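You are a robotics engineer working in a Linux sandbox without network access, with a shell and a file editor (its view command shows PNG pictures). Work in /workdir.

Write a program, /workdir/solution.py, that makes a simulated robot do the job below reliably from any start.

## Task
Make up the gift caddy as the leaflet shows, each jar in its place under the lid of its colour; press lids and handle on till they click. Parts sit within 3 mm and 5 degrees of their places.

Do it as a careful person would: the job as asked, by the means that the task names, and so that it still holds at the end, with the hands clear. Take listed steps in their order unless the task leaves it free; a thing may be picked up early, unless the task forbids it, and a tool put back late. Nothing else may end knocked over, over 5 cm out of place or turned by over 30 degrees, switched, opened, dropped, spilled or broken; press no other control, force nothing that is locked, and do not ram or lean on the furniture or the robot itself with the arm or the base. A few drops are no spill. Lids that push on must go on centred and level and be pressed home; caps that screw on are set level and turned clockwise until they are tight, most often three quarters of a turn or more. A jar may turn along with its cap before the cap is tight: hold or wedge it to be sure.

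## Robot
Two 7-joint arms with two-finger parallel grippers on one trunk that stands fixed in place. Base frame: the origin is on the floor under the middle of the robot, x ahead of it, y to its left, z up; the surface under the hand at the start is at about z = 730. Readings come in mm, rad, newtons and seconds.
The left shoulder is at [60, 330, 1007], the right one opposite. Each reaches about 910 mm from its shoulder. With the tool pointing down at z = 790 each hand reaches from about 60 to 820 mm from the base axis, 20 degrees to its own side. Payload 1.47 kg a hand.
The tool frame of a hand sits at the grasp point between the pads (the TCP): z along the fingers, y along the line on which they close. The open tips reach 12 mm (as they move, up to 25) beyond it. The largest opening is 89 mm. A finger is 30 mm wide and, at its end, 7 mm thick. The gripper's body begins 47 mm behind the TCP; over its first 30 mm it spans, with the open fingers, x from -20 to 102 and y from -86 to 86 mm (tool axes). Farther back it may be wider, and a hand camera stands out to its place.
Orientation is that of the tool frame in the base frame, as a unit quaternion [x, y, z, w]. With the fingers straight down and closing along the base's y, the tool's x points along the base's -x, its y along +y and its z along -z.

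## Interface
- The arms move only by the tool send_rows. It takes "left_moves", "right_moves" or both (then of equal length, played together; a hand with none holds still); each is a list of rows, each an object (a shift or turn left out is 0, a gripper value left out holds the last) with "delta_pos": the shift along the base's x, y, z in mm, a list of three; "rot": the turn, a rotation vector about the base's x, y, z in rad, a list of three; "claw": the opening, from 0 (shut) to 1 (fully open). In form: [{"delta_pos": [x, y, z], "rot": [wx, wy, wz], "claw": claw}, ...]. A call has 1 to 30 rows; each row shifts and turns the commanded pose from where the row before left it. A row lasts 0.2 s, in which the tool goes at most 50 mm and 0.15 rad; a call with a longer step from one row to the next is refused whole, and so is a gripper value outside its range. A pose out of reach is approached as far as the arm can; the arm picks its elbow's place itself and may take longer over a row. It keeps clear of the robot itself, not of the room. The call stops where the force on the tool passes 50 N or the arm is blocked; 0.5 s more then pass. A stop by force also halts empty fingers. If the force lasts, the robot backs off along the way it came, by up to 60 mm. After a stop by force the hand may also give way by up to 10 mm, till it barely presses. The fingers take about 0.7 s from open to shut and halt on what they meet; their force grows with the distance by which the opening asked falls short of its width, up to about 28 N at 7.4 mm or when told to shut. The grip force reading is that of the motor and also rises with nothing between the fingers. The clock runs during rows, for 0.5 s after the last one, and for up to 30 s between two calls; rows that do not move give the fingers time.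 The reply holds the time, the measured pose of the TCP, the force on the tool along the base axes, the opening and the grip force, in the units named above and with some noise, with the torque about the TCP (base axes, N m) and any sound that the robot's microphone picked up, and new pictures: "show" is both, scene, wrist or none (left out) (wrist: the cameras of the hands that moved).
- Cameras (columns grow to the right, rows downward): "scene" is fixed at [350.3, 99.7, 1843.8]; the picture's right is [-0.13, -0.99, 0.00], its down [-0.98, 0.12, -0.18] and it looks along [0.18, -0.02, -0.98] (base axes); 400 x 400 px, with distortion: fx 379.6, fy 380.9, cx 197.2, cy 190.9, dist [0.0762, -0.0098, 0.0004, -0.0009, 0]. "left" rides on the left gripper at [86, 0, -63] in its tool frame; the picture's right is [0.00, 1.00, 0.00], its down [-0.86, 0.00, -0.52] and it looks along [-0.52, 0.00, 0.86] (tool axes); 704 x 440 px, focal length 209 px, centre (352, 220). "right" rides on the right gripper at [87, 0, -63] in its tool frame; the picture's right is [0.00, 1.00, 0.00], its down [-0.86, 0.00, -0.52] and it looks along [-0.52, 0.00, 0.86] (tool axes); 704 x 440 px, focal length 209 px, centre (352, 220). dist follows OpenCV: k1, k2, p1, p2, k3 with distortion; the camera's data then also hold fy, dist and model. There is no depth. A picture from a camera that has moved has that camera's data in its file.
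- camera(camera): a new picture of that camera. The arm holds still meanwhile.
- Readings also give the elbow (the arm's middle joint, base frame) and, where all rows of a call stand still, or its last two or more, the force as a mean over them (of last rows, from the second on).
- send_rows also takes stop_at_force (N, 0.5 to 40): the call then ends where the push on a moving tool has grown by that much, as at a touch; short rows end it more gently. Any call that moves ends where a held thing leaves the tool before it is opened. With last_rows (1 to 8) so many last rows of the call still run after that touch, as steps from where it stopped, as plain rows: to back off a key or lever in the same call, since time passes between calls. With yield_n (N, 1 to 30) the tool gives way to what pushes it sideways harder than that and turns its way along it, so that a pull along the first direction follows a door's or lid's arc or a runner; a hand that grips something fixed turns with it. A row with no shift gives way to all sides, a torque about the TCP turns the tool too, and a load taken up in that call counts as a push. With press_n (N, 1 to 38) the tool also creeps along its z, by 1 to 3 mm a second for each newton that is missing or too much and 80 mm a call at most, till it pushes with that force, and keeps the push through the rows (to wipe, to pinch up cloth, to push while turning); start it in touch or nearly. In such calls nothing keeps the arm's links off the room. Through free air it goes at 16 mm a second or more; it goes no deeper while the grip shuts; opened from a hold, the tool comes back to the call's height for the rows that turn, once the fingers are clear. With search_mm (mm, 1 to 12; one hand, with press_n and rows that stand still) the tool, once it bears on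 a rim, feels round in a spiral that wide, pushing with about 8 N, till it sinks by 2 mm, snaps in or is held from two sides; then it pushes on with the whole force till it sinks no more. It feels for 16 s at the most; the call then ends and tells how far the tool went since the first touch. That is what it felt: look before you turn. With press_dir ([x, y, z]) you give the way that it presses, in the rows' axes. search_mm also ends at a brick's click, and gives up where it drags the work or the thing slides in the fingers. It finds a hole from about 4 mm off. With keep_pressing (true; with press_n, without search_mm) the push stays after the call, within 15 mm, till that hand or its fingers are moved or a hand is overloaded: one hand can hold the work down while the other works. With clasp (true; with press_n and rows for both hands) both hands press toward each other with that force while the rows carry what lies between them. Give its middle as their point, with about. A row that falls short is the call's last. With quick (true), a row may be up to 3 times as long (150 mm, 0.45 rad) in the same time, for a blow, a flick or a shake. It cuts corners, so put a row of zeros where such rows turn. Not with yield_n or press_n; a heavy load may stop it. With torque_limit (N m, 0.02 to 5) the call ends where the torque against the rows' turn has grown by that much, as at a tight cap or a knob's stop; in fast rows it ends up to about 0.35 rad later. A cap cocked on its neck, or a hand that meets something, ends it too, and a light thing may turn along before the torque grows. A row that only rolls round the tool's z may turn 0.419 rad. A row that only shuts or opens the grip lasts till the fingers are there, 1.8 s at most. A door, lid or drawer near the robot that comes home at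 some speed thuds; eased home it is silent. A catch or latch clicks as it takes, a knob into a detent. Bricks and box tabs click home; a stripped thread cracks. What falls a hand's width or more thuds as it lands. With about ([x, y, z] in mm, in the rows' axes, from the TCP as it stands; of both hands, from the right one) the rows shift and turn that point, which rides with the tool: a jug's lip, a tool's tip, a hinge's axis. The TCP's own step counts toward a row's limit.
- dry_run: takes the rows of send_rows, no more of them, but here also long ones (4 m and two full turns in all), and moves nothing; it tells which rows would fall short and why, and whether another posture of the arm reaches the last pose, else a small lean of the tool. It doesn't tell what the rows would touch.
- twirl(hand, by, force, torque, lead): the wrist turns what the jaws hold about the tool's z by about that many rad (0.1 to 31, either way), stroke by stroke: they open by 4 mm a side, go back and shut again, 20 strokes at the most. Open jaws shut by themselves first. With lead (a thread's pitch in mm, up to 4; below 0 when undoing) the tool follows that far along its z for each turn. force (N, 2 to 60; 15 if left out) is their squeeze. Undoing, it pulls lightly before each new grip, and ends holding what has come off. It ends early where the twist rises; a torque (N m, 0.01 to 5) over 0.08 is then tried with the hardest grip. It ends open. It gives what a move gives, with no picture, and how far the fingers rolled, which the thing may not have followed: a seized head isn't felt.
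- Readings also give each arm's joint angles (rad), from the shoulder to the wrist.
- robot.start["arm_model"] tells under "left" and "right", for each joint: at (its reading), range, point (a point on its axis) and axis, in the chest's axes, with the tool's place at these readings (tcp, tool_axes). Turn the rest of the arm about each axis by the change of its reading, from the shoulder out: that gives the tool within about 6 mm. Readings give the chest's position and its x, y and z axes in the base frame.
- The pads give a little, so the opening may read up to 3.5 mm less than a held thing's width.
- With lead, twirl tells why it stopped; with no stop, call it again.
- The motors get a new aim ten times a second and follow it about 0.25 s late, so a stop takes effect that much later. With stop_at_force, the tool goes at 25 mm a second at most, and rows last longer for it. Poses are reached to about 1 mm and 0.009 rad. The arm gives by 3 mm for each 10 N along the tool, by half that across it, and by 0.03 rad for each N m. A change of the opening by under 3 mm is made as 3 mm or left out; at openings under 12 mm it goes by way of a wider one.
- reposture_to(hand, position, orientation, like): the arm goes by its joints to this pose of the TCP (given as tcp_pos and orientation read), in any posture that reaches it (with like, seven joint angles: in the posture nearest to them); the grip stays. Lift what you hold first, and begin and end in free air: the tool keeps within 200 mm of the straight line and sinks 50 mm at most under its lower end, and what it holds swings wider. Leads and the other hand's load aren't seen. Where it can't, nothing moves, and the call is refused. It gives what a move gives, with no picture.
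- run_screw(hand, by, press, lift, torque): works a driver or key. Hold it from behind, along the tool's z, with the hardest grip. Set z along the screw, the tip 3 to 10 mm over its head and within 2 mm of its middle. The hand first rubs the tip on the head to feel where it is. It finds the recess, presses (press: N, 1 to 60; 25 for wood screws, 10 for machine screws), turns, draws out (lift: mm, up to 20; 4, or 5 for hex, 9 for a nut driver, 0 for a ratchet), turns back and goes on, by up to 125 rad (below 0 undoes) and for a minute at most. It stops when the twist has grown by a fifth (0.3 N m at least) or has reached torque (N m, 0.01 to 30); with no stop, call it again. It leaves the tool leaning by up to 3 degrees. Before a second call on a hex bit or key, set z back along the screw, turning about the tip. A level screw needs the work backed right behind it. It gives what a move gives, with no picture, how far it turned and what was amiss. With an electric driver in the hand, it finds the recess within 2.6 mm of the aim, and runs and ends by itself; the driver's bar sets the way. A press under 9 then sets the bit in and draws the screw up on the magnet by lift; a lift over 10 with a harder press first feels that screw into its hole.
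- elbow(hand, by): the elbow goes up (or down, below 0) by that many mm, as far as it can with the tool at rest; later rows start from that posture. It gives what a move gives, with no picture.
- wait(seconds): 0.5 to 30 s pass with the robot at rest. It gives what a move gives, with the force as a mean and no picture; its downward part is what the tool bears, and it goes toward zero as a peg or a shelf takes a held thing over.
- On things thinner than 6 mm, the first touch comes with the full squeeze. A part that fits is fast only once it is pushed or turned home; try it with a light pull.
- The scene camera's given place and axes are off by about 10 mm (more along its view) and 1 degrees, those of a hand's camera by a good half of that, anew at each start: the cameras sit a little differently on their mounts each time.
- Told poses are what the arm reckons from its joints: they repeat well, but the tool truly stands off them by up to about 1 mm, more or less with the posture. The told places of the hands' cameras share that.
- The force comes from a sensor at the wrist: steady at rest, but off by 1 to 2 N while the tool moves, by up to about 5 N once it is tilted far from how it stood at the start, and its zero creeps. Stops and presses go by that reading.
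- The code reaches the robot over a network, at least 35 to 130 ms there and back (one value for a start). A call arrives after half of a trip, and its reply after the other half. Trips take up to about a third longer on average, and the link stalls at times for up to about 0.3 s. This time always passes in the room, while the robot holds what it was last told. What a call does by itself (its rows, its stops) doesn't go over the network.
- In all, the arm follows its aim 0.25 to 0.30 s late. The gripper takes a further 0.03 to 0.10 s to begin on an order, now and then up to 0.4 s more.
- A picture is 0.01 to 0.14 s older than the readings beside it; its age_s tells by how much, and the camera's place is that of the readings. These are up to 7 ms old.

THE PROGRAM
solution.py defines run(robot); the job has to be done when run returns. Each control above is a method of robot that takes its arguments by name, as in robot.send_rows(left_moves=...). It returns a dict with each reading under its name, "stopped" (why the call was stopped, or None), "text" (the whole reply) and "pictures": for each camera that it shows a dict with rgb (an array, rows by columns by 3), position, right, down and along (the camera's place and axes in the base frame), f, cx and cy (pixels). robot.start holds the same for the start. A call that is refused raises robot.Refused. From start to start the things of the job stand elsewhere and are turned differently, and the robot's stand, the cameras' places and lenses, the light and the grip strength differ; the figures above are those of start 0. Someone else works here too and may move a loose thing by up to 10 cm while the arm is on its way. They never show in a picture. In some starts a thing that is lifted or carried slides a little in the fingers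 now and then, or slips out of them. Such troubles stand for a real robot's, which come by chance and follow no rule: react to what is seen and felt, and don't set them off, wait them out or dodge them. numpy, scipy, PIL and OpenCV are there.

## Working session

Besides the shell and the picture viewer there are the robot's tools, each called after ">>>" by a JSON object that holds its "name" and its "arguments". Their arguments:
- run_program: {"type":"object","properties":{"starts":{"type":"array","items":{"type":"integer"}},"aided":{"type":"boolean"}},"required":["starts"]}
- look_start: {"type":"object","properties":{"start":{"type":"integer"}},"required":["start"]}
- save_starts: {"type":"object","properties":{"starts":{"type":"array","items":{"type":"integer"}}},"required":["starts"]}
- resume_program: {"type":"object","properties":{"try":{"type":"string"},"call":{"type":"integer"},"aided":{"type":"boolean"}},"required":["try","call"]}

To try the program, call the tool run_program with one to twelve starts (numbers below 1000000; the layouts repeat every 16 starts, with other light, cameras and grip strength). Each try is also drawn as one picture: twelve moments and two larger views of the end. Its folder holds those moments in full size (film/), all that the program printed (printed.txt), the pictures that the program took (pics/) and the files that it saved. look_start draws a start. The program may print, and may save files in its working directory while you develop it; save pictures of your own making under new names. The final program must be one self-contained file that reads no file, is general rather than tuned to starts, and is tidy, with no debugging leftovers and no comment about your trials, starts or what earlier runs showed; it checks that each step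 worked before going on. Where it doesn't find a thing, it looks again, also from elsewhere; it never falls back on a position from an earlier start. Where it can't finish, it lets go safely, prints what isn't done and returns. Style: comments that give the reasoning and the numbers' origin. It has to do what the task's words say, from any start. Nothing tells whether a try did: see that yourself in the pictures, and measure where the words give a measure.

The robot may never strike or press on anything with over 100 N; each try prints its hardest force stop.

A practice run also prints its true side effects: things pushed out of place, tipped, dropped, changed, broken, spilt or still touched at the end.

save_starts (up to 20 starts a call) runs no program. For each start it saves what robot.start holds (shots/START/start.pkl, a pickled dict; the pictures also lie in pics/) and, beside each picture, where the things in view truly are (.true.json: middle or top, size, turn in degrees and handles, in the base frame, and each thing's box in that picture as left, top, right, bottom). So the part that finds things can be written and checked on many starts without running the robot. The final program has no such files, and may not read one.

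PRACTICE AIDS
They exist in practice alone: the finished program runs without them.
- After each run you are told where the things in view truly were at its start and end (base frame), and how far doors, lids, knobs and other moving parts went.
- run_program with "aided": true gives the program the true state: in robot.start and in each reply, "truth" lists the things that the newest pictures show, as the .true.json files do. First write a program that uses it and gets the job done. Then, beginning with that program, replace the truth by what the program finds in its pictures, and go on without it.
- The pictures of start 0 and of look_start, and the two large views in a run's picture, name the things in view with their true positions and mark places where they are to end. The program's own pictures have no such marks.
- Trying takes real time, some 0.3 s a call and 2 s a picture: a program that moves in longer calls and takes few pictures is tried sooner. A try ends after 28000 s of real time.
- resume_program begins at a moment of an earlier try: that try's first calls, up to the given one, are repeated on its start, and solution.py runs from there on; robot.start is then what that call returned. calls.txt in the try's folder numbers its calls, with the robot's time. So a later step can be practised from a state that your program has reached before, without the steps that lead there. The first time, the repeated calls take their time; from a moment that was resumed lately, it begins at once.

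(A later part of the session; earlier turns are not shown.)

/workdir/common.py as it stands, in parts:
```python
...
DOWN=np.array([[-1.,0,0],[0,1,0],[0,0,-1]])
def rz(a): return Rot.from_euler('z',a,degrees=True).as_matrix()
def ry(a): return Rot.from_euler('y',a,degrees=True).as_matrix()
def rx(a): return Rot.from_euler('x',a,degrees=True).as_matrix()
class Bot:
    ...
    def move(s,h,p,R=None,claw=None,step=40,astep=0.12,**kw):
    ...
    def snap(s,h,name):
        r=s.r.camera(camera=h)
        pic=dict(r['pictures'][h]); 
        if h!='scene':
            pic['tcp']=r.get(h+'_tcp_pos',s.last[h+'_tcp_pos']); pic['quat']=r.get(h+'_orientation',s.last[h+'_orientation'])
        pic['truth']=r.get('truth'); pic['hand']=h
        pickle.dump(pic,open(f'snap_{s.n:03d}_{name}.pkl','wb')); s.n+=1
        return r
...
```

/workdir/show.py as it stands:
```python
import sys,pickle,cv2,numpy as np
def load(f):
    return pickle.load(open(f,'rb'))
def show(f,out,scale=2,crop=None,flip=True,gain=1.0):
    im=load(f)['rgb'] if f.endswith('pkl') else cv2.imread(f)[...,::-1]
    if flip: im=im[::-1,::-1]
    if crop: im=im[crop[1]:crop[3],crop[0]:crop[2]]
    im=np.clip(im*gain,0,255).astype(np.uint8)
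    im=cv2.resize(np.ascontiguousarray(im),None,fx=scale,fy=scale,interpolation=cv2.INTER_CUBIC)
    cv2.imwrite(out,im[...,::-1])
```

View /workdir/v/leafA.png

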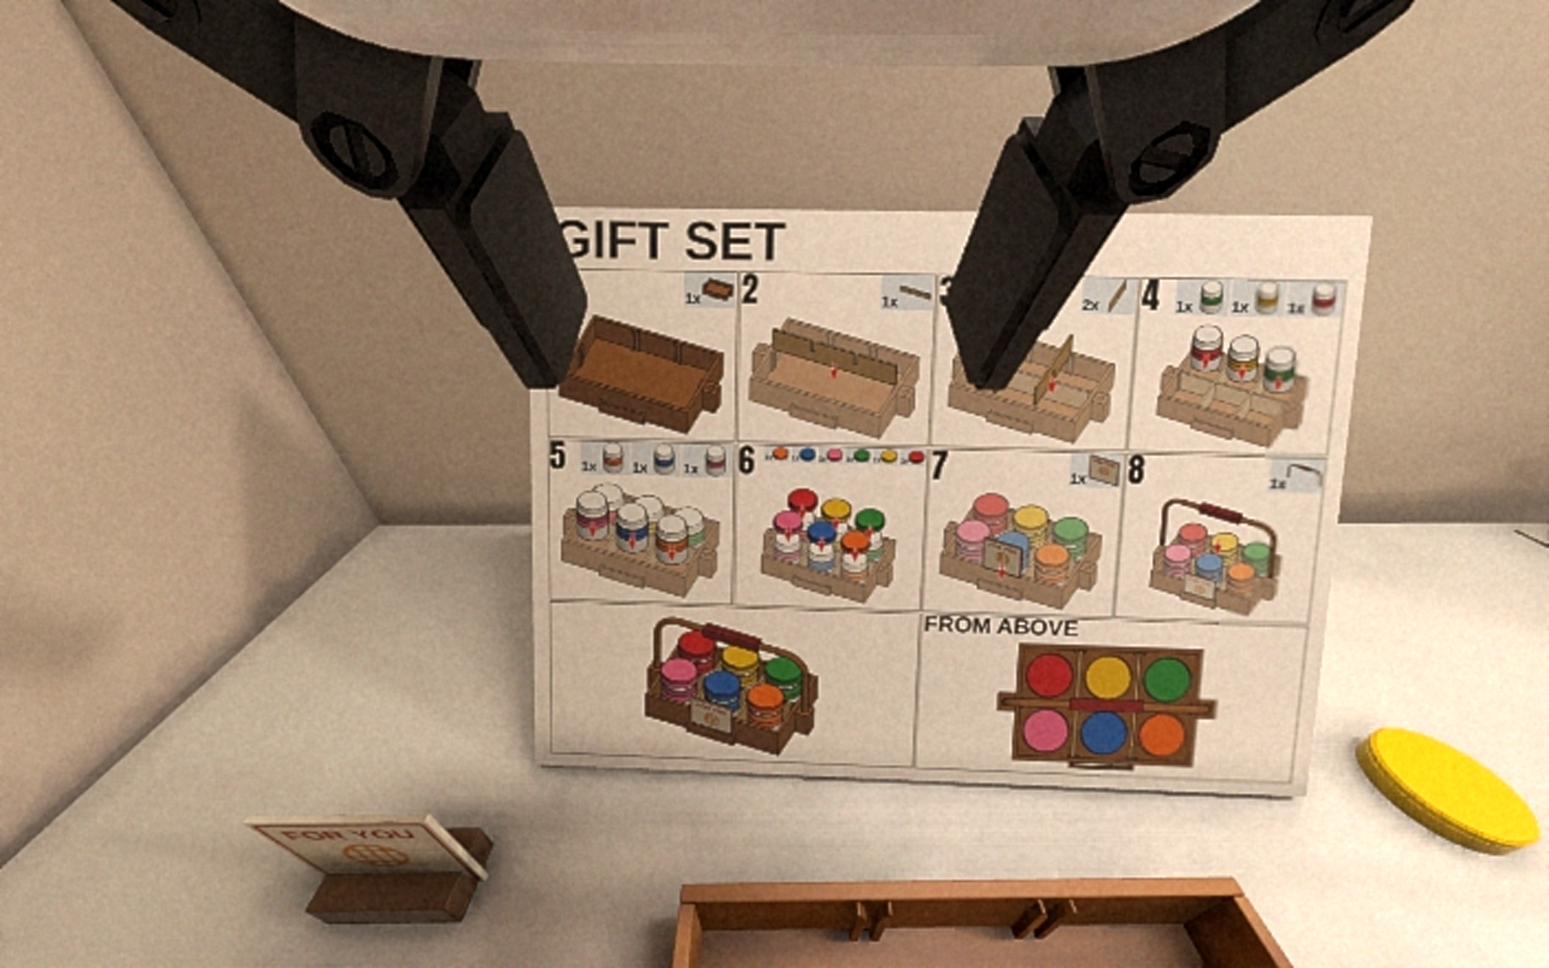

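View /workdir/v/leafC.png

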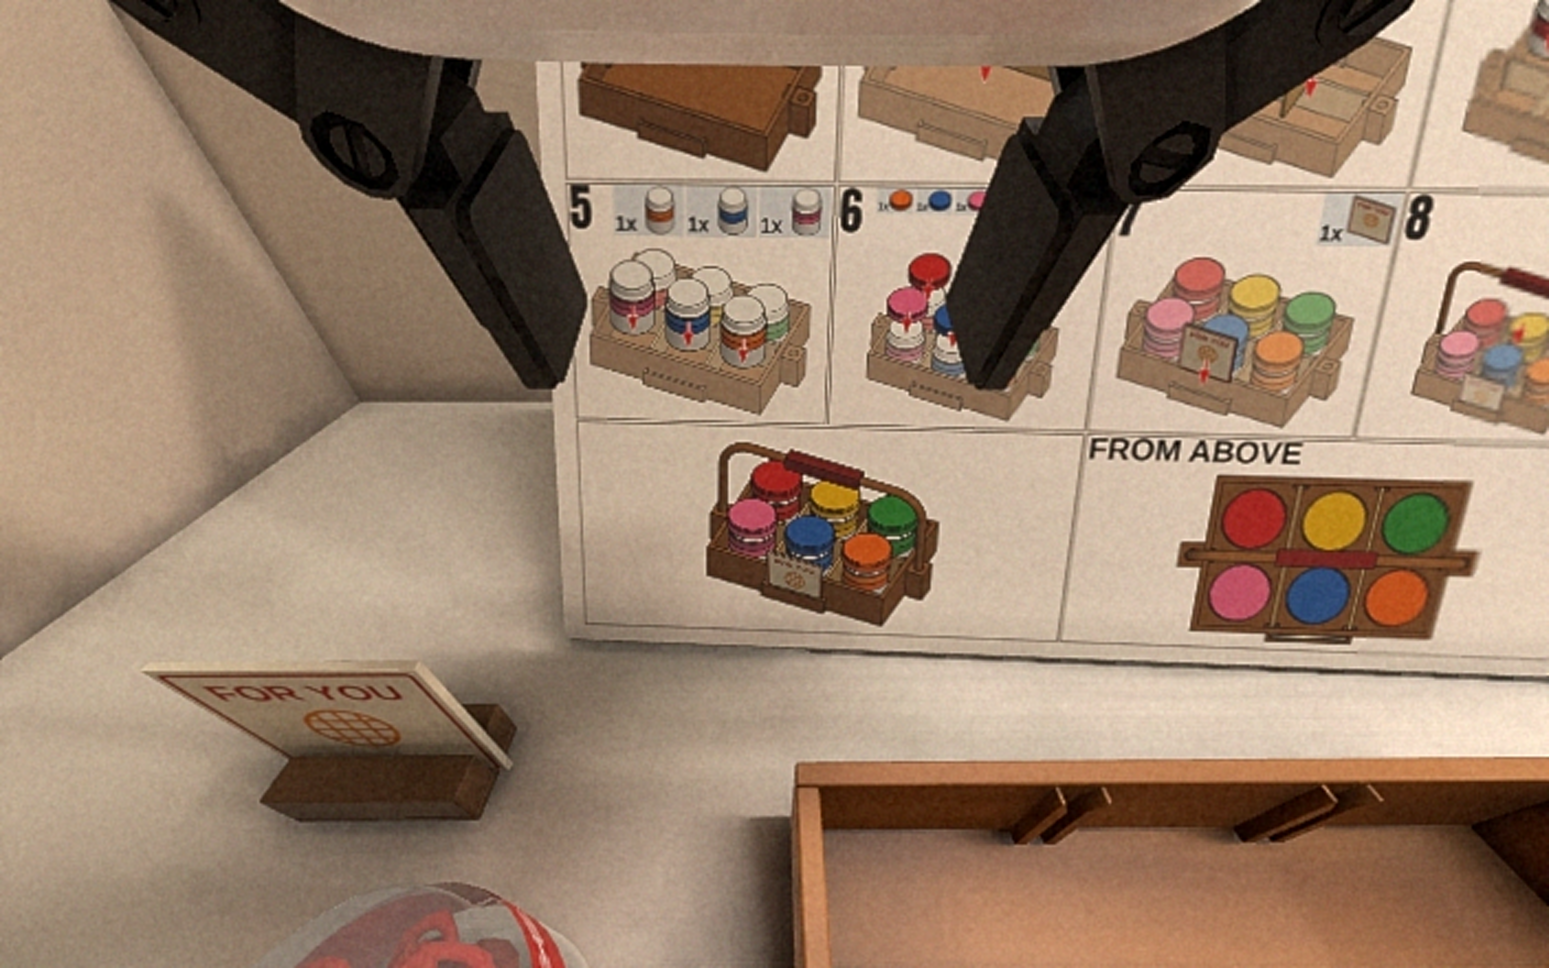

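View /workdir/v/caddy.png

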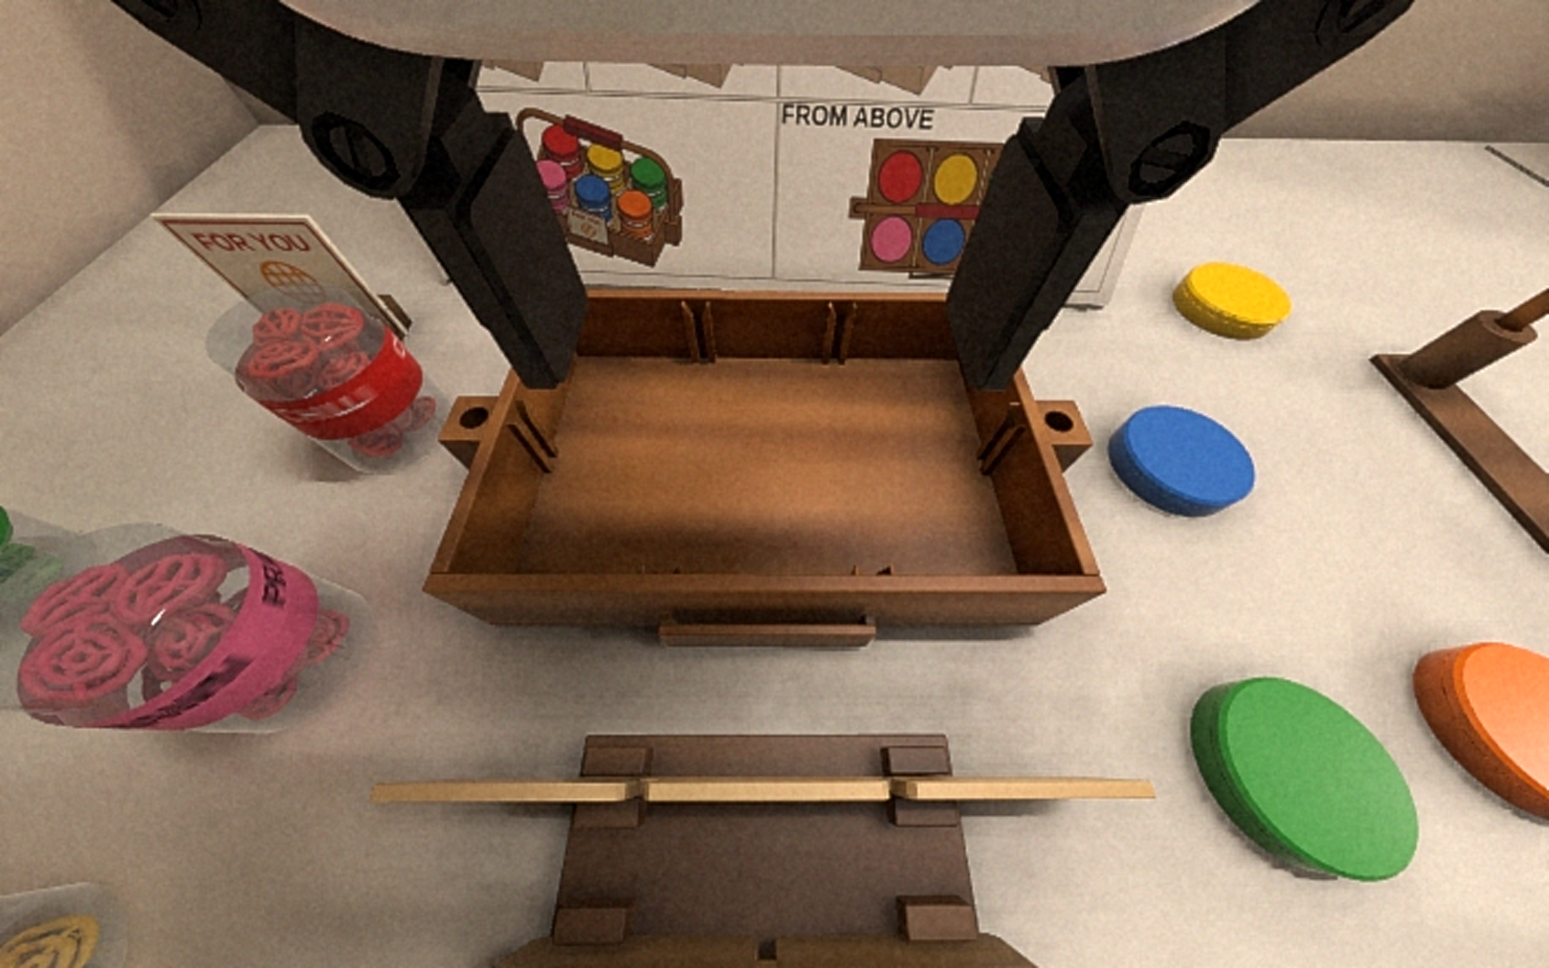

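View /workdir/v/caddy2.png

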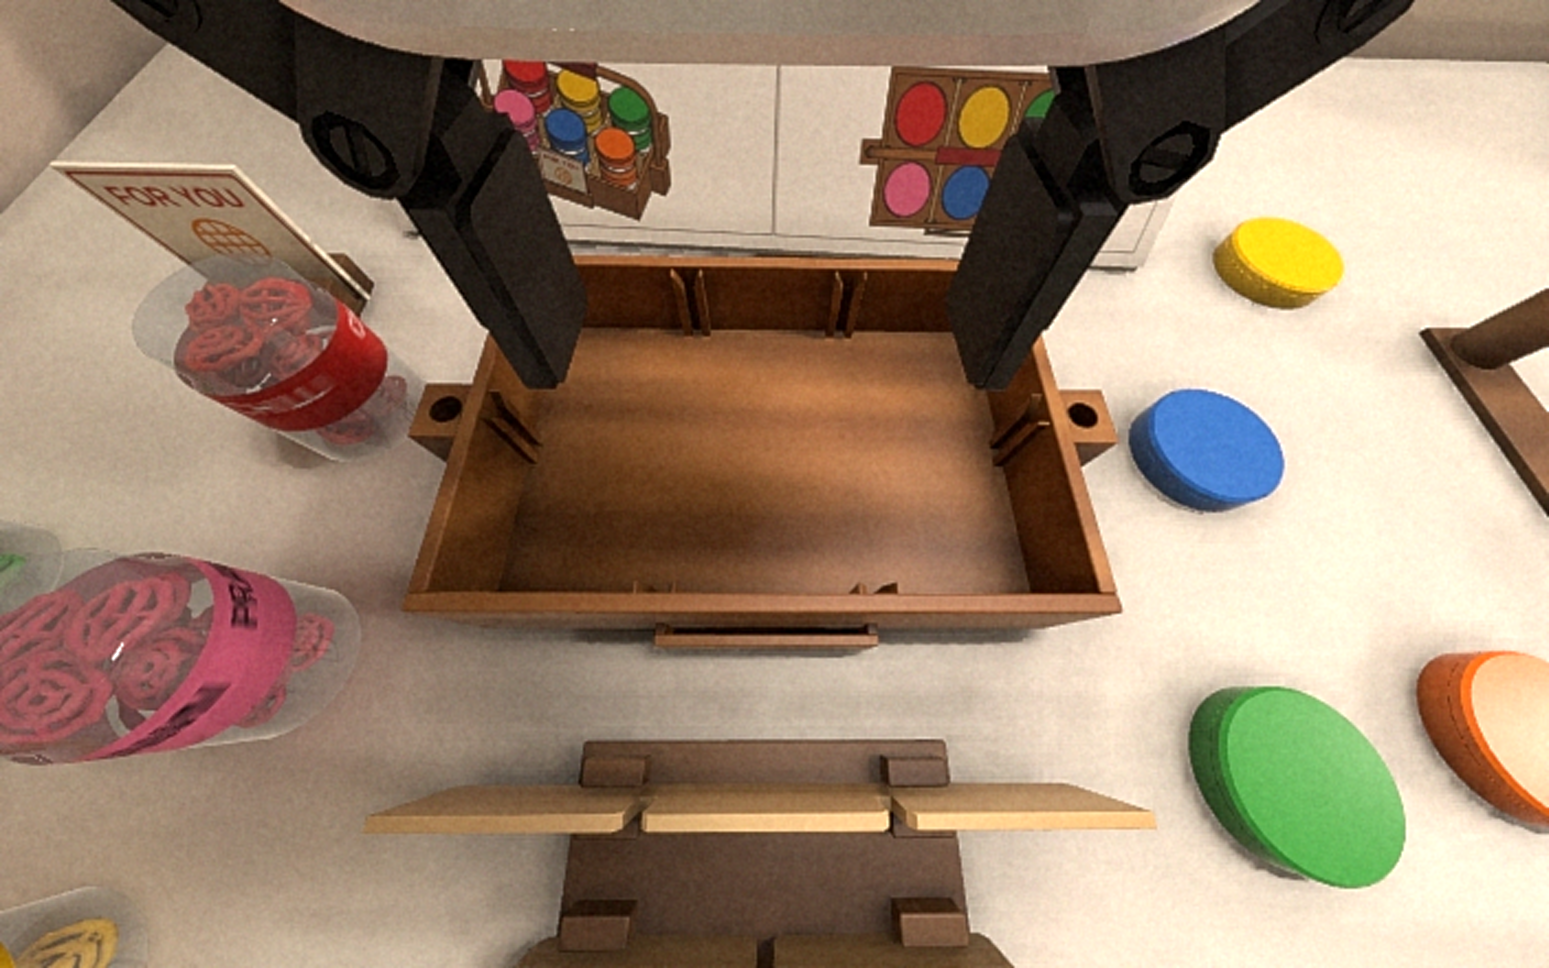

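View /workdir/v/rack.png

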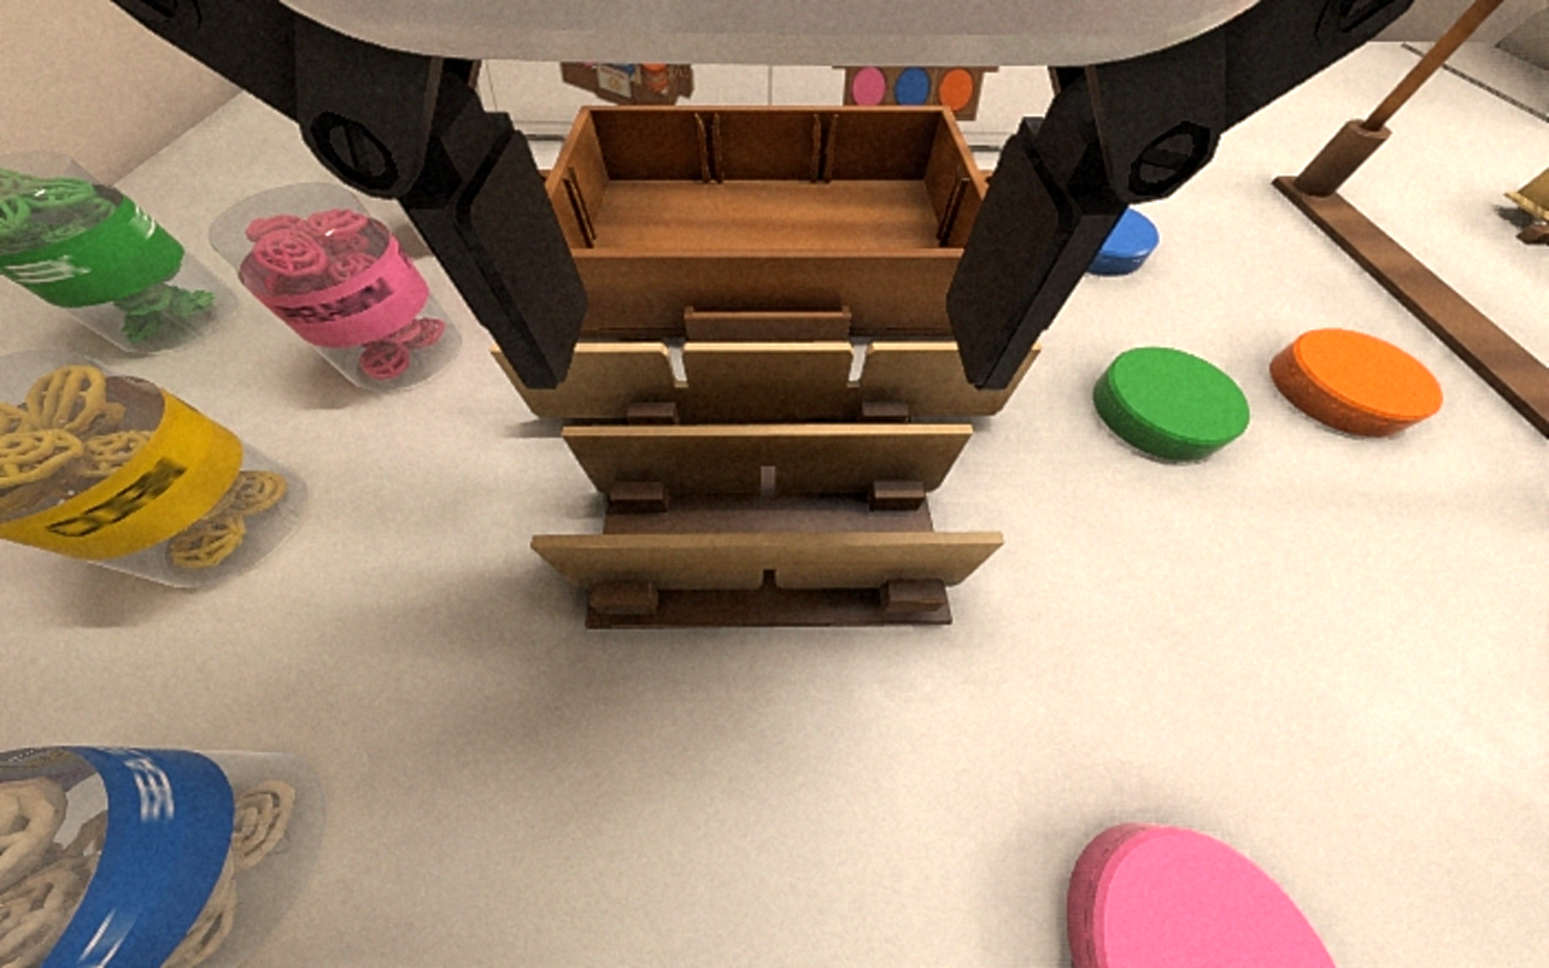

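View /workdir/v/jars.png

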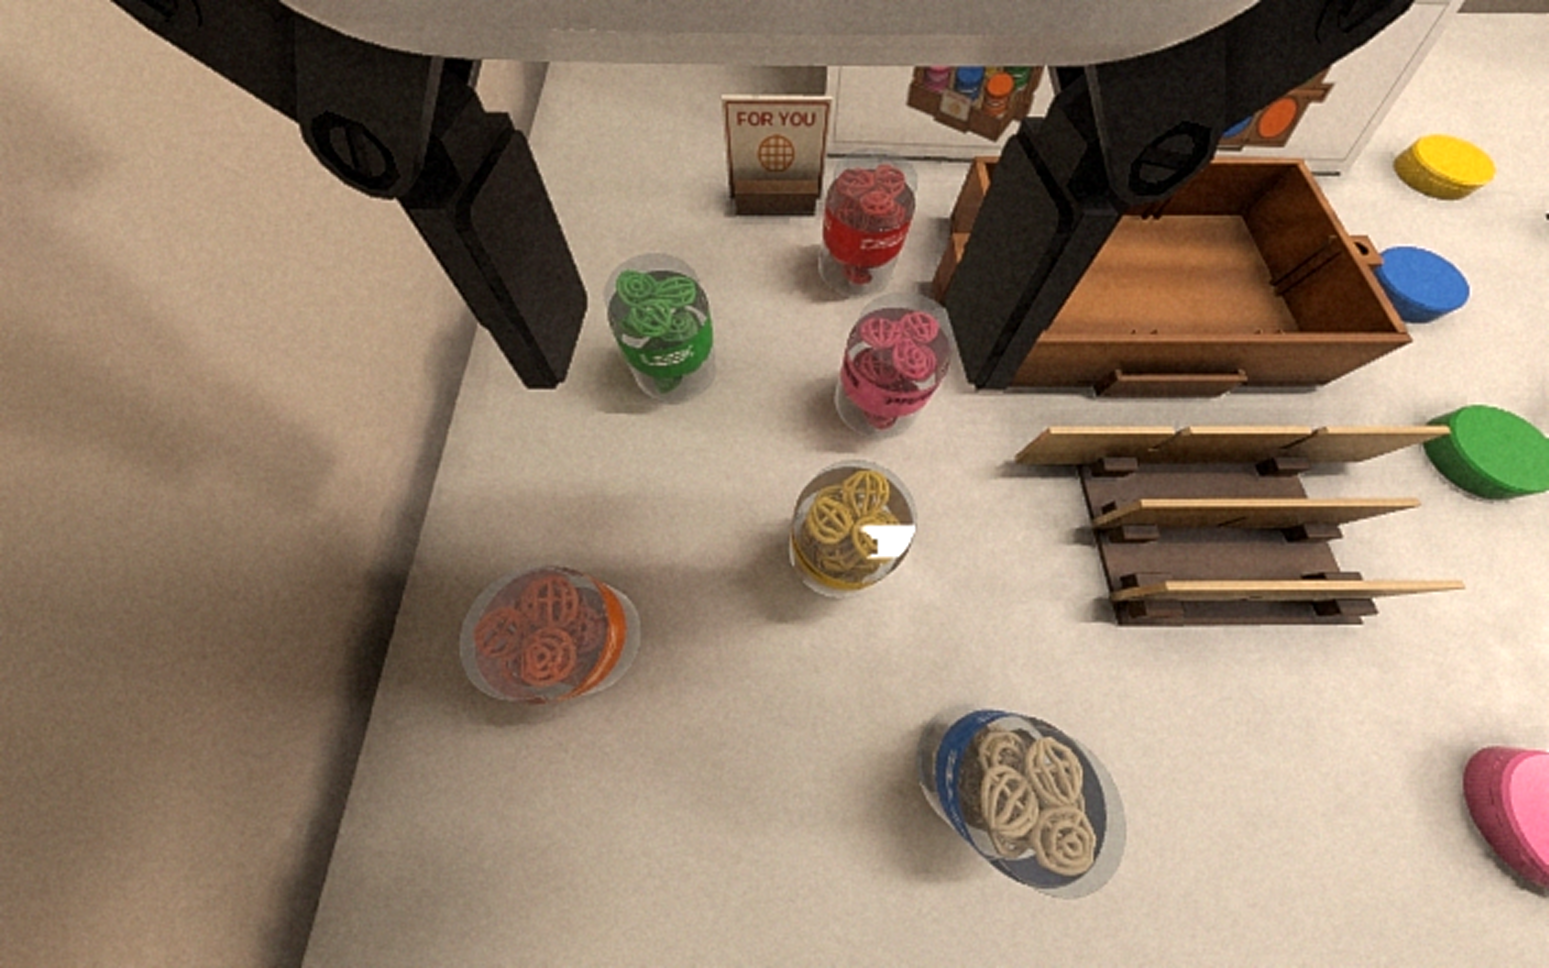

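View /workdir/v/handle2.png

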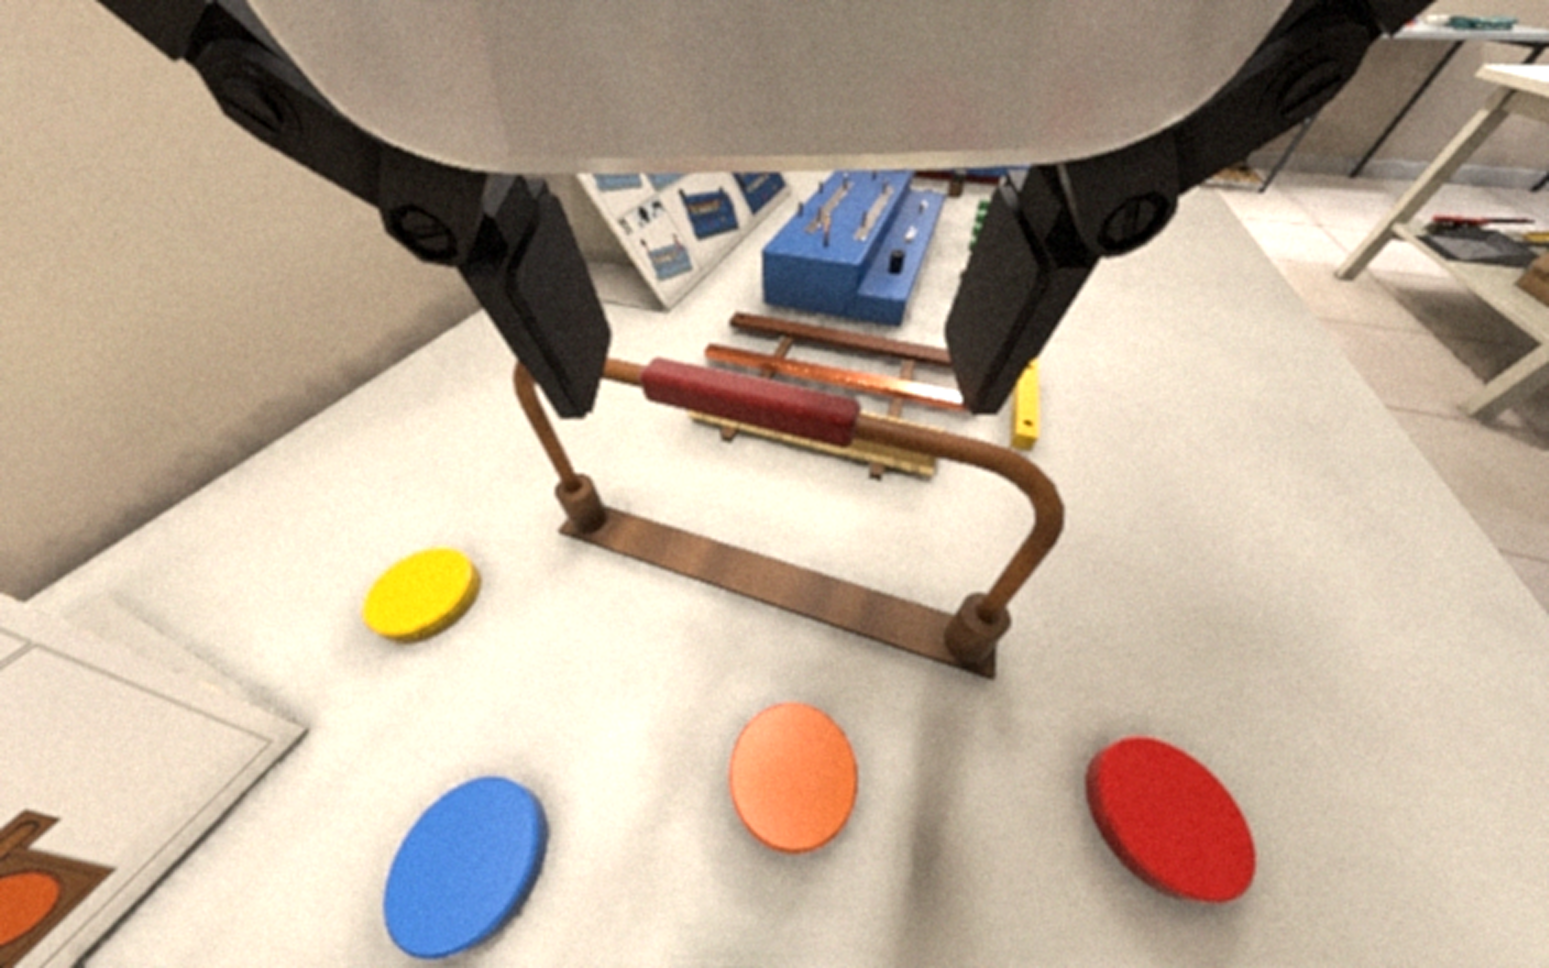

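```bash
cd /workdir; cat > kin.py <<'E'
import numpy as np,pickle
from scipy.spatial.transform import Rotation as Rot
from common import *
class Kin:
    def __init__(s,start,h):
        m=start['arm_model'][h]; s.at=np.array(m['at']); s.lim=np.array(m['range'])
        C=np.array(start['chest axes']).T; c=np.array(start['chest position'])
        s.pt=np.array(m['point'])@C.T+c; s.ax=np.array(m['axis'])@C.T; s.ax/=np.linalg.norm(s.ax,axis=1)[:,None]
        s.tcp=C@np.array(m['tcp'])+c; s.R=C@np.array(m['tool_axes']).T
    def fk(s,q):
        R=np.eye(3); t=np.zeros(3); P=[];A=[]
        Rs=Rot.from_rotvec(s.ax*(np.array(q)-s.at)[:,None]).as_matrix()
        for i in range(7):
            P.append(R@s.pt[i]+t); A.append(R@s.ax[i])
            t=t+R@(s.pt[i]-Rs[i]@s.pt[i]); R=R@Rs[i]
        return R@s.tcp+t,R@s.R,np.array(P),np.array(A)
if __name__=='__main__':
    np.set_printoptions(precision=2,suppress=True)
    d=pickle.load(open('shots/0/start.pkl','rb'))
    for h in('left','right'):
        k=Kin(d,h)
        p,R,P,A=k.fk(np.zeros(7)); print(h,p,R,P,A,sep='\n')
        for q4 in (0,.2,.4,.6,.8,1.0):
            p,R,P,A=k.fk([0,0,0,q4,0,0,0]); print(q4,np.linalg.norm(P[4]-P[0]))
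    k=Kin(d,'left')
    for q,p in (([0.661, 0.857, -0.661, 0.965, 0.422, 1.021, -2.993],[789.1,110.2,1003.4]),([0.253, 1.293, -0.389, 0.372, 0.33, 1.154, -3.016],[847.5,198.5,882.9]),([0.648, 0.401, -0.178, 1.925, 0.089, 0.824, -2.724],[538.9,80,832.9]),([-1.993, 0.361, 2.152, 2.084, -0.318, 1.319, -2.868],[473.4,325.9,1012.8])):
        print(k.fk(q)[0]-p,k.fk(q)[2][3])
E
python3 kin.py; python3 -c "
from show import *
p=load('runs/003_start0/snap_005_caddy.pkl'); print({k:v for k,v in p.items() if k not in('rgb','truth')})"
```

```text
left
[ -40.94  330.15 1889.3 ]
[[-1. -0.  0.]
 [ 0. -1.  0.]
 [ 0.  0.  1.]]
[[  60.07  330.09 1007.1 ]
 [  60.07  330.09 1007.1 ]
 [  60.11  330.1  1300.11]
 [ 112.6   330.09 1300.05]
 [  35.09  330.12 1642.52]
 [  35.09  330.12 1642.52]
 [ -40.93  330.15 1739.5 ]]
[[ 0.  0. -1.]
 [ 0.  1.  0.]
 [ 0.  0. -1.]
 [ 0.  1.  0.]
 [-0.  0. -1.]
 [ 0.  1.  0.]
 [-0. -0. -1.]]
0 635.9133895421081
0.2 645.5381040863359
0.4 648.7576952506922
0.6 645.5393246723717
0.8 635.9158182622025
1.0 619.9854138470209
right
[ -41.09 -329.79 1889.42]
[[-1. -0. -0.]
 [ 0. -1.  0.]
 [-0.  0.  1.]]
[[  59.93 -329.91 1007.1 ]
 [  59.93 -329.91 1007.1 ]
 [  59.89 -329.91 1300.12]
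 [ 112.43 -329.93 1300.11]
 [  34.89 -329.92 1642.59]
 [  34.89 -329.92 1642.59]
 [ -41.11 -329.85 1739.62]]
[[ 0.  0.  1.]
 [ 0.  1.  0.]
 [ 0.  0.  1.]
 [ 0.  1. -0.]
 [-0.  0.  1.]
 [ 0.  1. -0.]
 [-0.  0.  1.]]
0 635.9804205322372
0.2 645.6041742483209
0.4 648.8220750156798
0.6 645.6013028115514
0.8 635.9747069510698
1.0 620.0405534305476
[-0.07  1.06 -0.1 ] [ 276.06  202.87 1167.54]
[-0.02 -0.12  0.73] [ 350.7   275.45 1040.69]
[-0.27 -1.06  0.76] [ 194.79  239.72 1256.63]
[ 0.15 -0.33 -0.17] [  68.72  417.89 1291.33]
{'position': array([595.3,  80. , 921.4]), 'right': array([-0.0036,  1.    , -0.0026]), 'down': array([0.8572, 0.0045, 0.515 ]), 'along': array([ 5.150e-01, -4.000e-04, -8.572e-01]), 'f': 209.1, 'cx': 352.0, 'cy': 220.0, 'age_s': 0.033, 'tcp': [681.5, 79.9, 857.4], 'quat': [-0.002, 1.0, -0.001, -0.001], 'hand': 'left'}
```

```bash
cd /workdir; cat >> common.py <<'E'
FAR=np.array([[1.,0,0],[0,-1,0],[0,0,-1]])
def ori(yaw=0,tilt=0,roll=0):
    # camera on the far side at yaw 0; tilt>0: tips lean toward the camera's side; roll about tool x
    return rz(yaw)@ry(-tilt)@rx(roll)@FAR
def view(b,h,name,target,dist,yaw=0,tilt=0,roll=0):
    R=ori(yaw,tilt,roll)
    cam=np.array(target,float)-dist*R@np.array([-0.5165,0,0.8563])
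    p=cam-R@np.array([86,0,-63.])
    b.move(h,p,R)
    return b.snap(h,name)
E
cat common.py > solution.py; cat >> solution.py <<'E'
def run(robot):
    b=Bot(robot)
    b.move('right',[480,-280,1020],rz(-90)@DOWN); b.snap('right','r90')
    b.move('right',[520,-280,1020],ori(0)); b.snap('right','r180')
    print(b.last['text'])
    b.move('left',[500,250,1020],rz(90)@DOWN); b.snap('left','l90')
    b.move('left',[560,220,1000],ori(0)); b.snap('left','l180')
    r=robot.dry_run(left_moves=[{'delta_pos':[200,-100,-150]},{'delta_pos':[100,-100,0]}]); print(r)
    b.move('left',[700,150,950],ori(0,15)); b.snap('left','ov')
    view(b,'left','c0',[720,80,765],170,-15,25)
    view(b,'left','c1',[720,80,765],170,-90,10)
    view(b,'left','c2',[720,170,765],120,-90,0)
    view(b,'left','c3',[650,80,760],130,-10,25)
    view(b,'left','c4',[720,140,765],150,45,25)
    view(b,'left','c5',[720,100,765],180,80,0,-15)
    view(b,'left','rack0',[550,80,760],170,90,0)
    view(b,'left','rack1',[550,80,760],170,0,0)
    view(b,'left','rack2',[550,80,760],170,-90,0)
    b.move('left',[650,250,930],ori(-90))
    view(b,'left','card0',[810,325,770],170,-90,0,20)
    view(b,'left','card1',[810,325,770],170,0,30)
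    view(b,'left','jar0',[659,391,770],160,0,0)
    view(b,'left','jar1',[538,293,770],160,0,0)
    b.move('left',[350,300,900],ori(0)); b.snap('left','near')
    b.move('left',[450,330,1000],ori(0)); b.snap('left','park')
    b.move('right',[700,-200,980],ori(0,15)); b.snap('right','ov')
    view(b,'right','h0',[650,-310,820],190,0,15)
    view(b,'right','h1',[650,-310,820],200,90,0)
    view(b,'right','h2',[650,-310,820],200,45,0)
    view(b,'right','h3',[650,-310,820],200,-90,0)
    b.move('right',[620,-150,950],ori(0,0))
    view(b,'right','l0',[594,-104,740],150,0,0)
    view(b,'right','c6',[700,20,765],170,30,30)
    view(b,'right','c7',[680,20,765],200,90,10)
    b.move('right',[450,-250,1000],ori(0)); b.snap('right','park')
    for c in (0.5,0.2,0):
        b.move('right',[450,-250,1000],ori(0),claw=c); print(b.last['right_opening'],b.last['right_finger_force'],b.last['t']); b.snap('right',f'claw{c}')
E
```

```text
(no output)
```

>>> {"name": "run_program", "arguments": {"starts": [0]}}

```text
start 0: the program ran to its end; ended at 84 s after 67 calls; force stops 0; side effects: none; picture: runs/004_start0/film.png
truly, at the start (base frame, mm): gift caddy middle [716.0, 80.0, 753.0], turned -90.0 degrees; long divider middle [590.0, 80.0, 754.0], turned -90.0 degrees; short divider middle [510.0, 80.0, 754.0], turned -90.0 degrees; short divider middle [550.0, 80.0, 754.0], turned -90.0 degrees; red cracker jar middle [742.0, 268.0, 765.0], turned 173.0 degrees; yellow cracker jar middle [538.0, 293.0, 765.0], turned -156.0 degrees; green cracker jar middle [659.0, 391.0, 765.0], turned 43.0 degrees; pink cracker jar middle [633.0, 262.0, 765.0], turned 178.0 degrees; blue cracker jar middle [431.0, 234.0, 765.0], turned -166.0 degrees; orange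 cracker jar middle [491.0, 425.0, 765.0], turned -156.0 degrees; gift card middle [810.0, 325.0, 768.0], turned -90.0 degrees; red jar lid middle [449.0, -240.0, 737.0], turned -152.0 degrees; yellow jar lid middle [844.0, -209.0, 737.0], turned 31.0 degrees; green jar lid middle [594.0, -104.0, 737.0], turned -96.0 degrees; pink jar lid middle [408.0, -28.0, 737.0], turned 45.0 degrees; blue jar lid middle [723.0, -121.0, 737.0], turned -73.0 degrees
truly, at the end (base frame, mm): gift caddy middle [716.0, 80.0, 753.0], turned -90.0 degrees; long divider middle [590.0, 80.0, 754.0], turned -90.0 degrees; short divider middle [510.0, 80.0, 754.0], turned -90.0 degrees; short divider middle [550.0, 80.0, 754.0], turned -90.0 degrees; red cracker jar middle [742.0, 268.0, 765.0], turned 173.0 degrees; yellow cracker jar middle [538.0, 293.0, 765.0], turned -156.0 degrees; green cracker jar middle [659.0, 391.0, 765.0], turned 43.0 degrees; pink cracker jar middle [633.0, 262.0, 765.0], turned 178.0 degrees; blue cracker jar middle [431.0, 234.0, 765.0], turned -166.0 degrees; orange cracker jar middle [491.0, 425.0, 765.0], turned -156.0 degrees; gift card middle [810.0, 325.0, 768.0], turned -90.0 degrees; red jar lid middle [449.0, -240.0, 737.0], turned -152.0 degrees; yellow jar lid middle [844.0, -209.0, 737.0], turned 31.0 degrees; green jar lid middle [594.0, -104.0, 737.0], turned -96.0 degrees; pink jar lid middle [408.0, -28.0, 737.0], turned 45.0 degrees; blue jar lid middle [723.0, -121.0, 737.0], turned -73.0 degrees
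.1] q [1.065, 0.365, -1.026, 2.168, 0.424, 0.826, -0.227]
STOPPED stopped in row 5 (left hand): the arm was blocked (forearm on something outside); the commanded pose is now the measured one
left to [350 300 900] err [ 72.   -5.2 -25.1] [ 0.11  0.11 -0.23] F [0.5, 0.0, 0.4] q [1.11, -0.396, -1.002, 2.539, -0.438, 0.876, 0.433]
STOPPED stopped in row 3 (left hand): the arm was blocked (forearm on something outside); the commanded pose is now the measured one
left to [ 450  330 1000] err [ -23.   -32.2 -105.4] [ 1.26  0.23 -0.92] F [0.4, 0.2, 0.3] q [1.087, -0.41, -0.958, 2.494, -0.44, 0.948, 0.426]
right to [ 700 -200  980] err [-0.2  0.3  0.9] [-0.24  0.3   0.08] F [-0.3, 0.7, 0.0] q [-2.227, -0.627, 2.192, 1.478, 0.538, 1.045, -0.093]
right to [ 635.9 -310.   919.4] err [0.6 1.1 0.4] [ 0.24 -0.4  -0.08] F [0.1, 0.5, 0.2] q [-2.176, -0.407, 2.129, 1.96, 0.508, 0.74, -0.302]
right to [ 650.  -292.7  928.3] err [ 0.3  0.6 -1.1] [-0.16  0.   -0.16] F [0.0, 0.7, -0.1] q [-2.55, -0.532, 2.468, 1.555, 0.347, 1.176, -1.719]
right to [ 662.2 -297.8  928.3] err [-0.3 -0.3  1.1] [ 0.04 -0.11  0.03] F [-0.3, 0.2, -0.1] q [-2.51, -0.611, 2.361, 1.487, 0.443, 1.227, -0.993]
right to [ 650.  -327.3  928.3] err [ 0.  -0.4 -2.1] [0.32 0.   0.08] F [-0.1, 0.4, 0.3] q [-2.3, -0.803, 1.936, 1.531, 0.764, 1.342, 1.127]
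right to [ 620 -150  950] err [ 1.  -0.3  0.7] [-0.11 -0.11 -0.34] F [0.0, 0.0, 0.1] q [-2.114, -0.614, 2.175, 1.515, 0.515, 1.285, 0.005]
right to [ 585.5 -104.   805.4] err [-0.4  0.   0.3] [0.   0.   0.23] F [-0.2, 0.1, 0.3] q [-2.025, -0.742, 2.288, 1.759, 0.67, 0.96, -0.016]
right to [6.656e+02 1.000e-01 8.374e+02] err [-0.2 -0.4 -0. ] [-0.02 -0.12 -0.25] F [-0.3, 0.5, -0.2] q [-2.124, -0.728, 2.573, 1.717, 0.909, 0.368, -0.642]
right to [680.   18.2 874.6] err [-0.1  1.6 -0.9] [-0.19 -0.12  0.48] F [0.3, 0.4, -0.4] q [-2.423, -0.995, 2.608, 0.915, 0.625, 1.283, -1.333]
right to [ 450 -250 1000] err [ 0.6 -0.7 -0.6] [ 0.23 -0.46 -0.46] F [-0.3, -0.2, 0.3] q [-1.925, 0.44, 2.264, 2.208, -0.354, 1.237, 0.513]
right to [ 450 -250 1000] err [-0.1  0.7  0.6] [-0.11  0.46  0.23] F [0.3, 0.5, 0.5] q [-1.913, 0.424, 2.255, 2.19, -0.34, 1.257, 0.497]
44.1 0.0 81.8
right to [ 450 -250 1000] err [ 0.3 -0.4  0.5] [ 0.11 -0.23 -0.34] F [0.0, 0.4, 0.0] q [-1.922, 0.436, 2.262, 2.203, -0.351, 1.246, 0.51]
18.0 0.0 83.3
right to [ 450 -250 1000] err [-0.8 -0.1 -0.8] [ 0.23 -0.23  0.23] F [-0.1, 0.2, -0.1] q [-1.92, 0.442, 2.262, 2.208, -0.354, 1.243, 0.504]
0.0 21.9 84.2
```

```bash
cd /workdir; grep -v '^\(left_\|right_\|chest\)' runs/004_start0/printed.txt | head -32 | cut -c1-900; python3 -c "
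from kin import *
np.set_printoptions(precision=1,suppress=True)
d=pickle.load(open('shots/0/start.pkl','rb'));k=Kin(d,'left')
for q in ([1.11, -0.396, -1.002, 2.539, -0.438, 0.876, 0.433],[1.087, -0.41, -0.958, 2.494, -0.44, 0.948, 0.426],[-1.993, 0.361, 2.152, 2.084, -0.318, 1.319, -2.868]):
  p,R,P,A=k.fk(q); print(P[3],P[4],A[3])
"
```

```text
right to [ 480 -280 1020] err [0.7 0.4 0.6] [ 0.08  0.08 -0.  ] F [0.0, 0.3, 0.2] q [-1.723, 0.476, 2.049, 2.061, -0.429, 1.337, -1.089]
right to [ 520 -280 1020] err [0.  0.3 0.5] [0.23 0.23 0.  ] F [-0.4, 0.0, 0.4] q [-1.881, 0.115, 2.039, 1.941, -0.105, 1.257, 0.192]
t: 6.9
right joints allow a turn about the tool's z of: [2.793, -4.014]
left to [ 500  250 1020] err [0.2 0.5 0. ] [-0.08  0.24  0.16] F [0.0, -0.1, 0.1] q [0.909, -0.133, -0.693, 1.998, -0.086, 1.25, -1.318]
left to [ 560  220 1000] err [ 0.3 -0.2 -0.4] [ 0.23  0.34 -0.23] F [0.2, 0.3, -0.2] q [0.92, 0.173, -0.759, 1.789, 0.124, 1.236, 0.124]
{'stopped': None, 'text': 'left hand would fall short: row 1, 2 (row 1: the arm is stretched; short by 18.0 mm and 0.0 rad; no clear posture reaches the last pose from here)', 'left hand would fall short': 'row 1, 2 (row 1: the arm is stretched; short by 18.0 mm and 0.0 rad; no clear posture reaches the last pose from here)', 'pictures': {}}
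left to [700 150 950] err [ 0.  -0.4  1.5] [-0.16 -0.06  0.33] F [0.3, 0.2, 0.4] q [0.773, 0.579, -0.63, 1.485, 0.326, 0.932, 0.108]
left to [687.9  88.6 840.6] err [-0.5  0.3 -1.2] [ 0.39 -0.35 -0.21] F [-0.1, 0.2, 0.0] q [0.794, 0.644, -0.456, 1.768, 0.471, 0.379, -0.192]
left to [720.   92.6 846.6] err [ 0.1 -0.1  0.4] [ 0.01  0.08 -0.01] F [0.7, 0.6, 0.3] q [0.328, 0.927, -0.063, 1.021, 0.239, 1.155, -1.37]
left to [720.  194.  804.8] err [ 0.5 -0.3  0.1] [-0.08  0.24 -0.08] F [0.3, 0.2, -0.1] q [0.314, 0.904, -0.18, 1.173, 0.162, 1.08, -1.447]
left to [613.1  86.5 795.8] err [-0.5  1.2 -0.1] [-0.09 -0.02  0.35] F [-0.1, 0.6, -0.3] q [0.953, 0.576, -0.489, 2.059, 0.522, 0.176, -0.079]
left to [695.  115.  820.7] err [-0.7 -0.8 -1.1] [-0.17  0.2  -0.11] F [-0.3, 0.2, 0.2] q [1.11, 1.037, -0.969, 1.466, 0.51, 0.838, 0.977]
left to [698. 111. 853.] err [ 0.1 -0.2  1.5] [ 0.12  0.23 -0.05] F [0.1, 0.4, 0.0] q [1.002, 0.871, -0.906, 1.513, 0.805, 0.871, 1.299]
left to [550.   81.8 842.6] err [ 0.1 -0.  -0.3] [ 0.08 -0.24  0.  ] F [0.4, 0.0, 0.0] q [1.349, 0.693, -1.042, 1.843, 0.698, 1.023, 1.587]
left to [551.8  80.  842.6] err [-0.6  0.5 -0.7] [ 0.23 -0.11 -0.23] F [0.5, -0.1, 0.3] q [1.14, 0.545, -0.764, 1.855, 0.461, 0.929, 0.162]
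left to [550.   78.2 842.6] err [ 0.3 -0.3 -0.2] [0.08 0.24 0.32] F [0.4, 0.0, 0.1] q [0.916, 0.463, -0.494, 1.861, 0.276, 0.888, -1.276]
left to [650 250 930] err [-0.4  0.1 -0.5] [ 0.08  0.08 -0.  ] F [0.4, 0.1, 0.2] q [0.586, 0.518, -0.579, 1.538, 0.297, 1.176, -1.62]
left to [781.8 323.2 847.6] err [-0.3 -0.6 -0.4] [ 0.  -0.2 -0. ] F [0.0, 1.1, 0.0] q [0.356, 0.822, -0.473, 1.395, 0.511, 0.681, -1.843]
left to [770.3 325.  842.4] err [0.4 1.  1.4] [ 0.14 -0.27 -0.08] F [-0.2, 0.3, 0.4] q [0.55, 0.803, -0.644, 1.613, 0.929, 0.44, -0.59]
left to [655.6 391.  844. ] err [-0.6 -0.3 -0.9] [0. 0. 0.] F [0.1, -0.6, 0.0] q [0.536, 0.735, -0.824, 1.613, 0.599, 1.063, -0.459]
left to [534.6 293.  844. ] err [ 0.3  0.4 -0. ] [0.11 0.   0.11] F [0.7, 0.0, 0.1] q [1.065, 0.365, -1.026, 2.168, 0.424, 0.826, -0.227]
STOPPED stopped in row 5 (left hand): the arm was blocked (forearm on something outside); the commanded pose is now the measured one
left to [350 300 900] err [ 72.   -5.2 -25.1] [ 0.11  0.11 -0.23] F [0.5, 0.0, 0.4] q [1.11, -0.396, -1.002, 2.539, -0.438, 0.876, 0.433]
STOPPED stopped in row 3 (left hand): the arm was blocked (forearm on something outside); the commanded pose is now the measured one
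left to [ 450  330 1000] err [ -23.   -32.2 -105.4] [ 1.26  0.23 -0.92] F [0.4, 0.2, 0.3] q [1.087, -0.41, -0.958, 2.494, -0.44, 0.948, 0.426]
right to [ 700 -200  980] err [-0.2  0.3  0.9] [-0.24  0.3   0.08] F [-0.3, 0.7, 0.0] q [-2.227, -0.627, 2.192, 1.478, 0.538, 1.045, -0.093]
right to [ 635.9 -310.   919.4] err [0.6 1.1 0.4] [ 0.24 -0.4  -0.08] F [0.1, 0.5, 0.2] q [-2.176, -0.407, 2.129, 1.96, 0.508, 0.74, -0.302]
right to [ 650.  -292.7  928.3] err [ 0.3  0.6 -1.1] [-0.16  0.   -0.16] F [0.0, 0.7, -0.1] q [-2.55, -0.532, 2.468, 1.555, 0.347, 1.176, -1.719]
right to [ 662.2 -297.8  928.3] err [-0.3 -0.3  1.1] [ 0.04 -0.11  0.03] F [-0.3, 0.2, -0.1] q [-2.51, -0.611, 2.361, 1.487, 0.443, 1.227, -0.993]
right to [ 650.  -327.3  928.3] err [ 0.  -0.4 -2.1] [0.32 0.   0.08] F [-0.1, 0.4, 0.3] q [-2.3, -0.803, 1.936, 1.531, 0.764, 1.342, 1.127]
right to [ 620 -150  950] err [ 1.  -0.3  0.7] [-0.11 -0.11 -0.34] F [0.0, 0.0, 0.1] q [-2.114, -0.614, 2.175, 1.515, 0.515, 1.285, 0.005]
[  61.1  427.6 1288.3] [ 353.6  327.  1122.1] [ 0.1  0.9 -0.3]
[  56.7  428.9 1287.8] [ 358.9  325.7 1141.8] [ 0.2  0.9 -0.3]
[  68.7  417.9 1291.3] [ 410.6  343.  1262.4] [ 0.2  0.9 -0.3]
```

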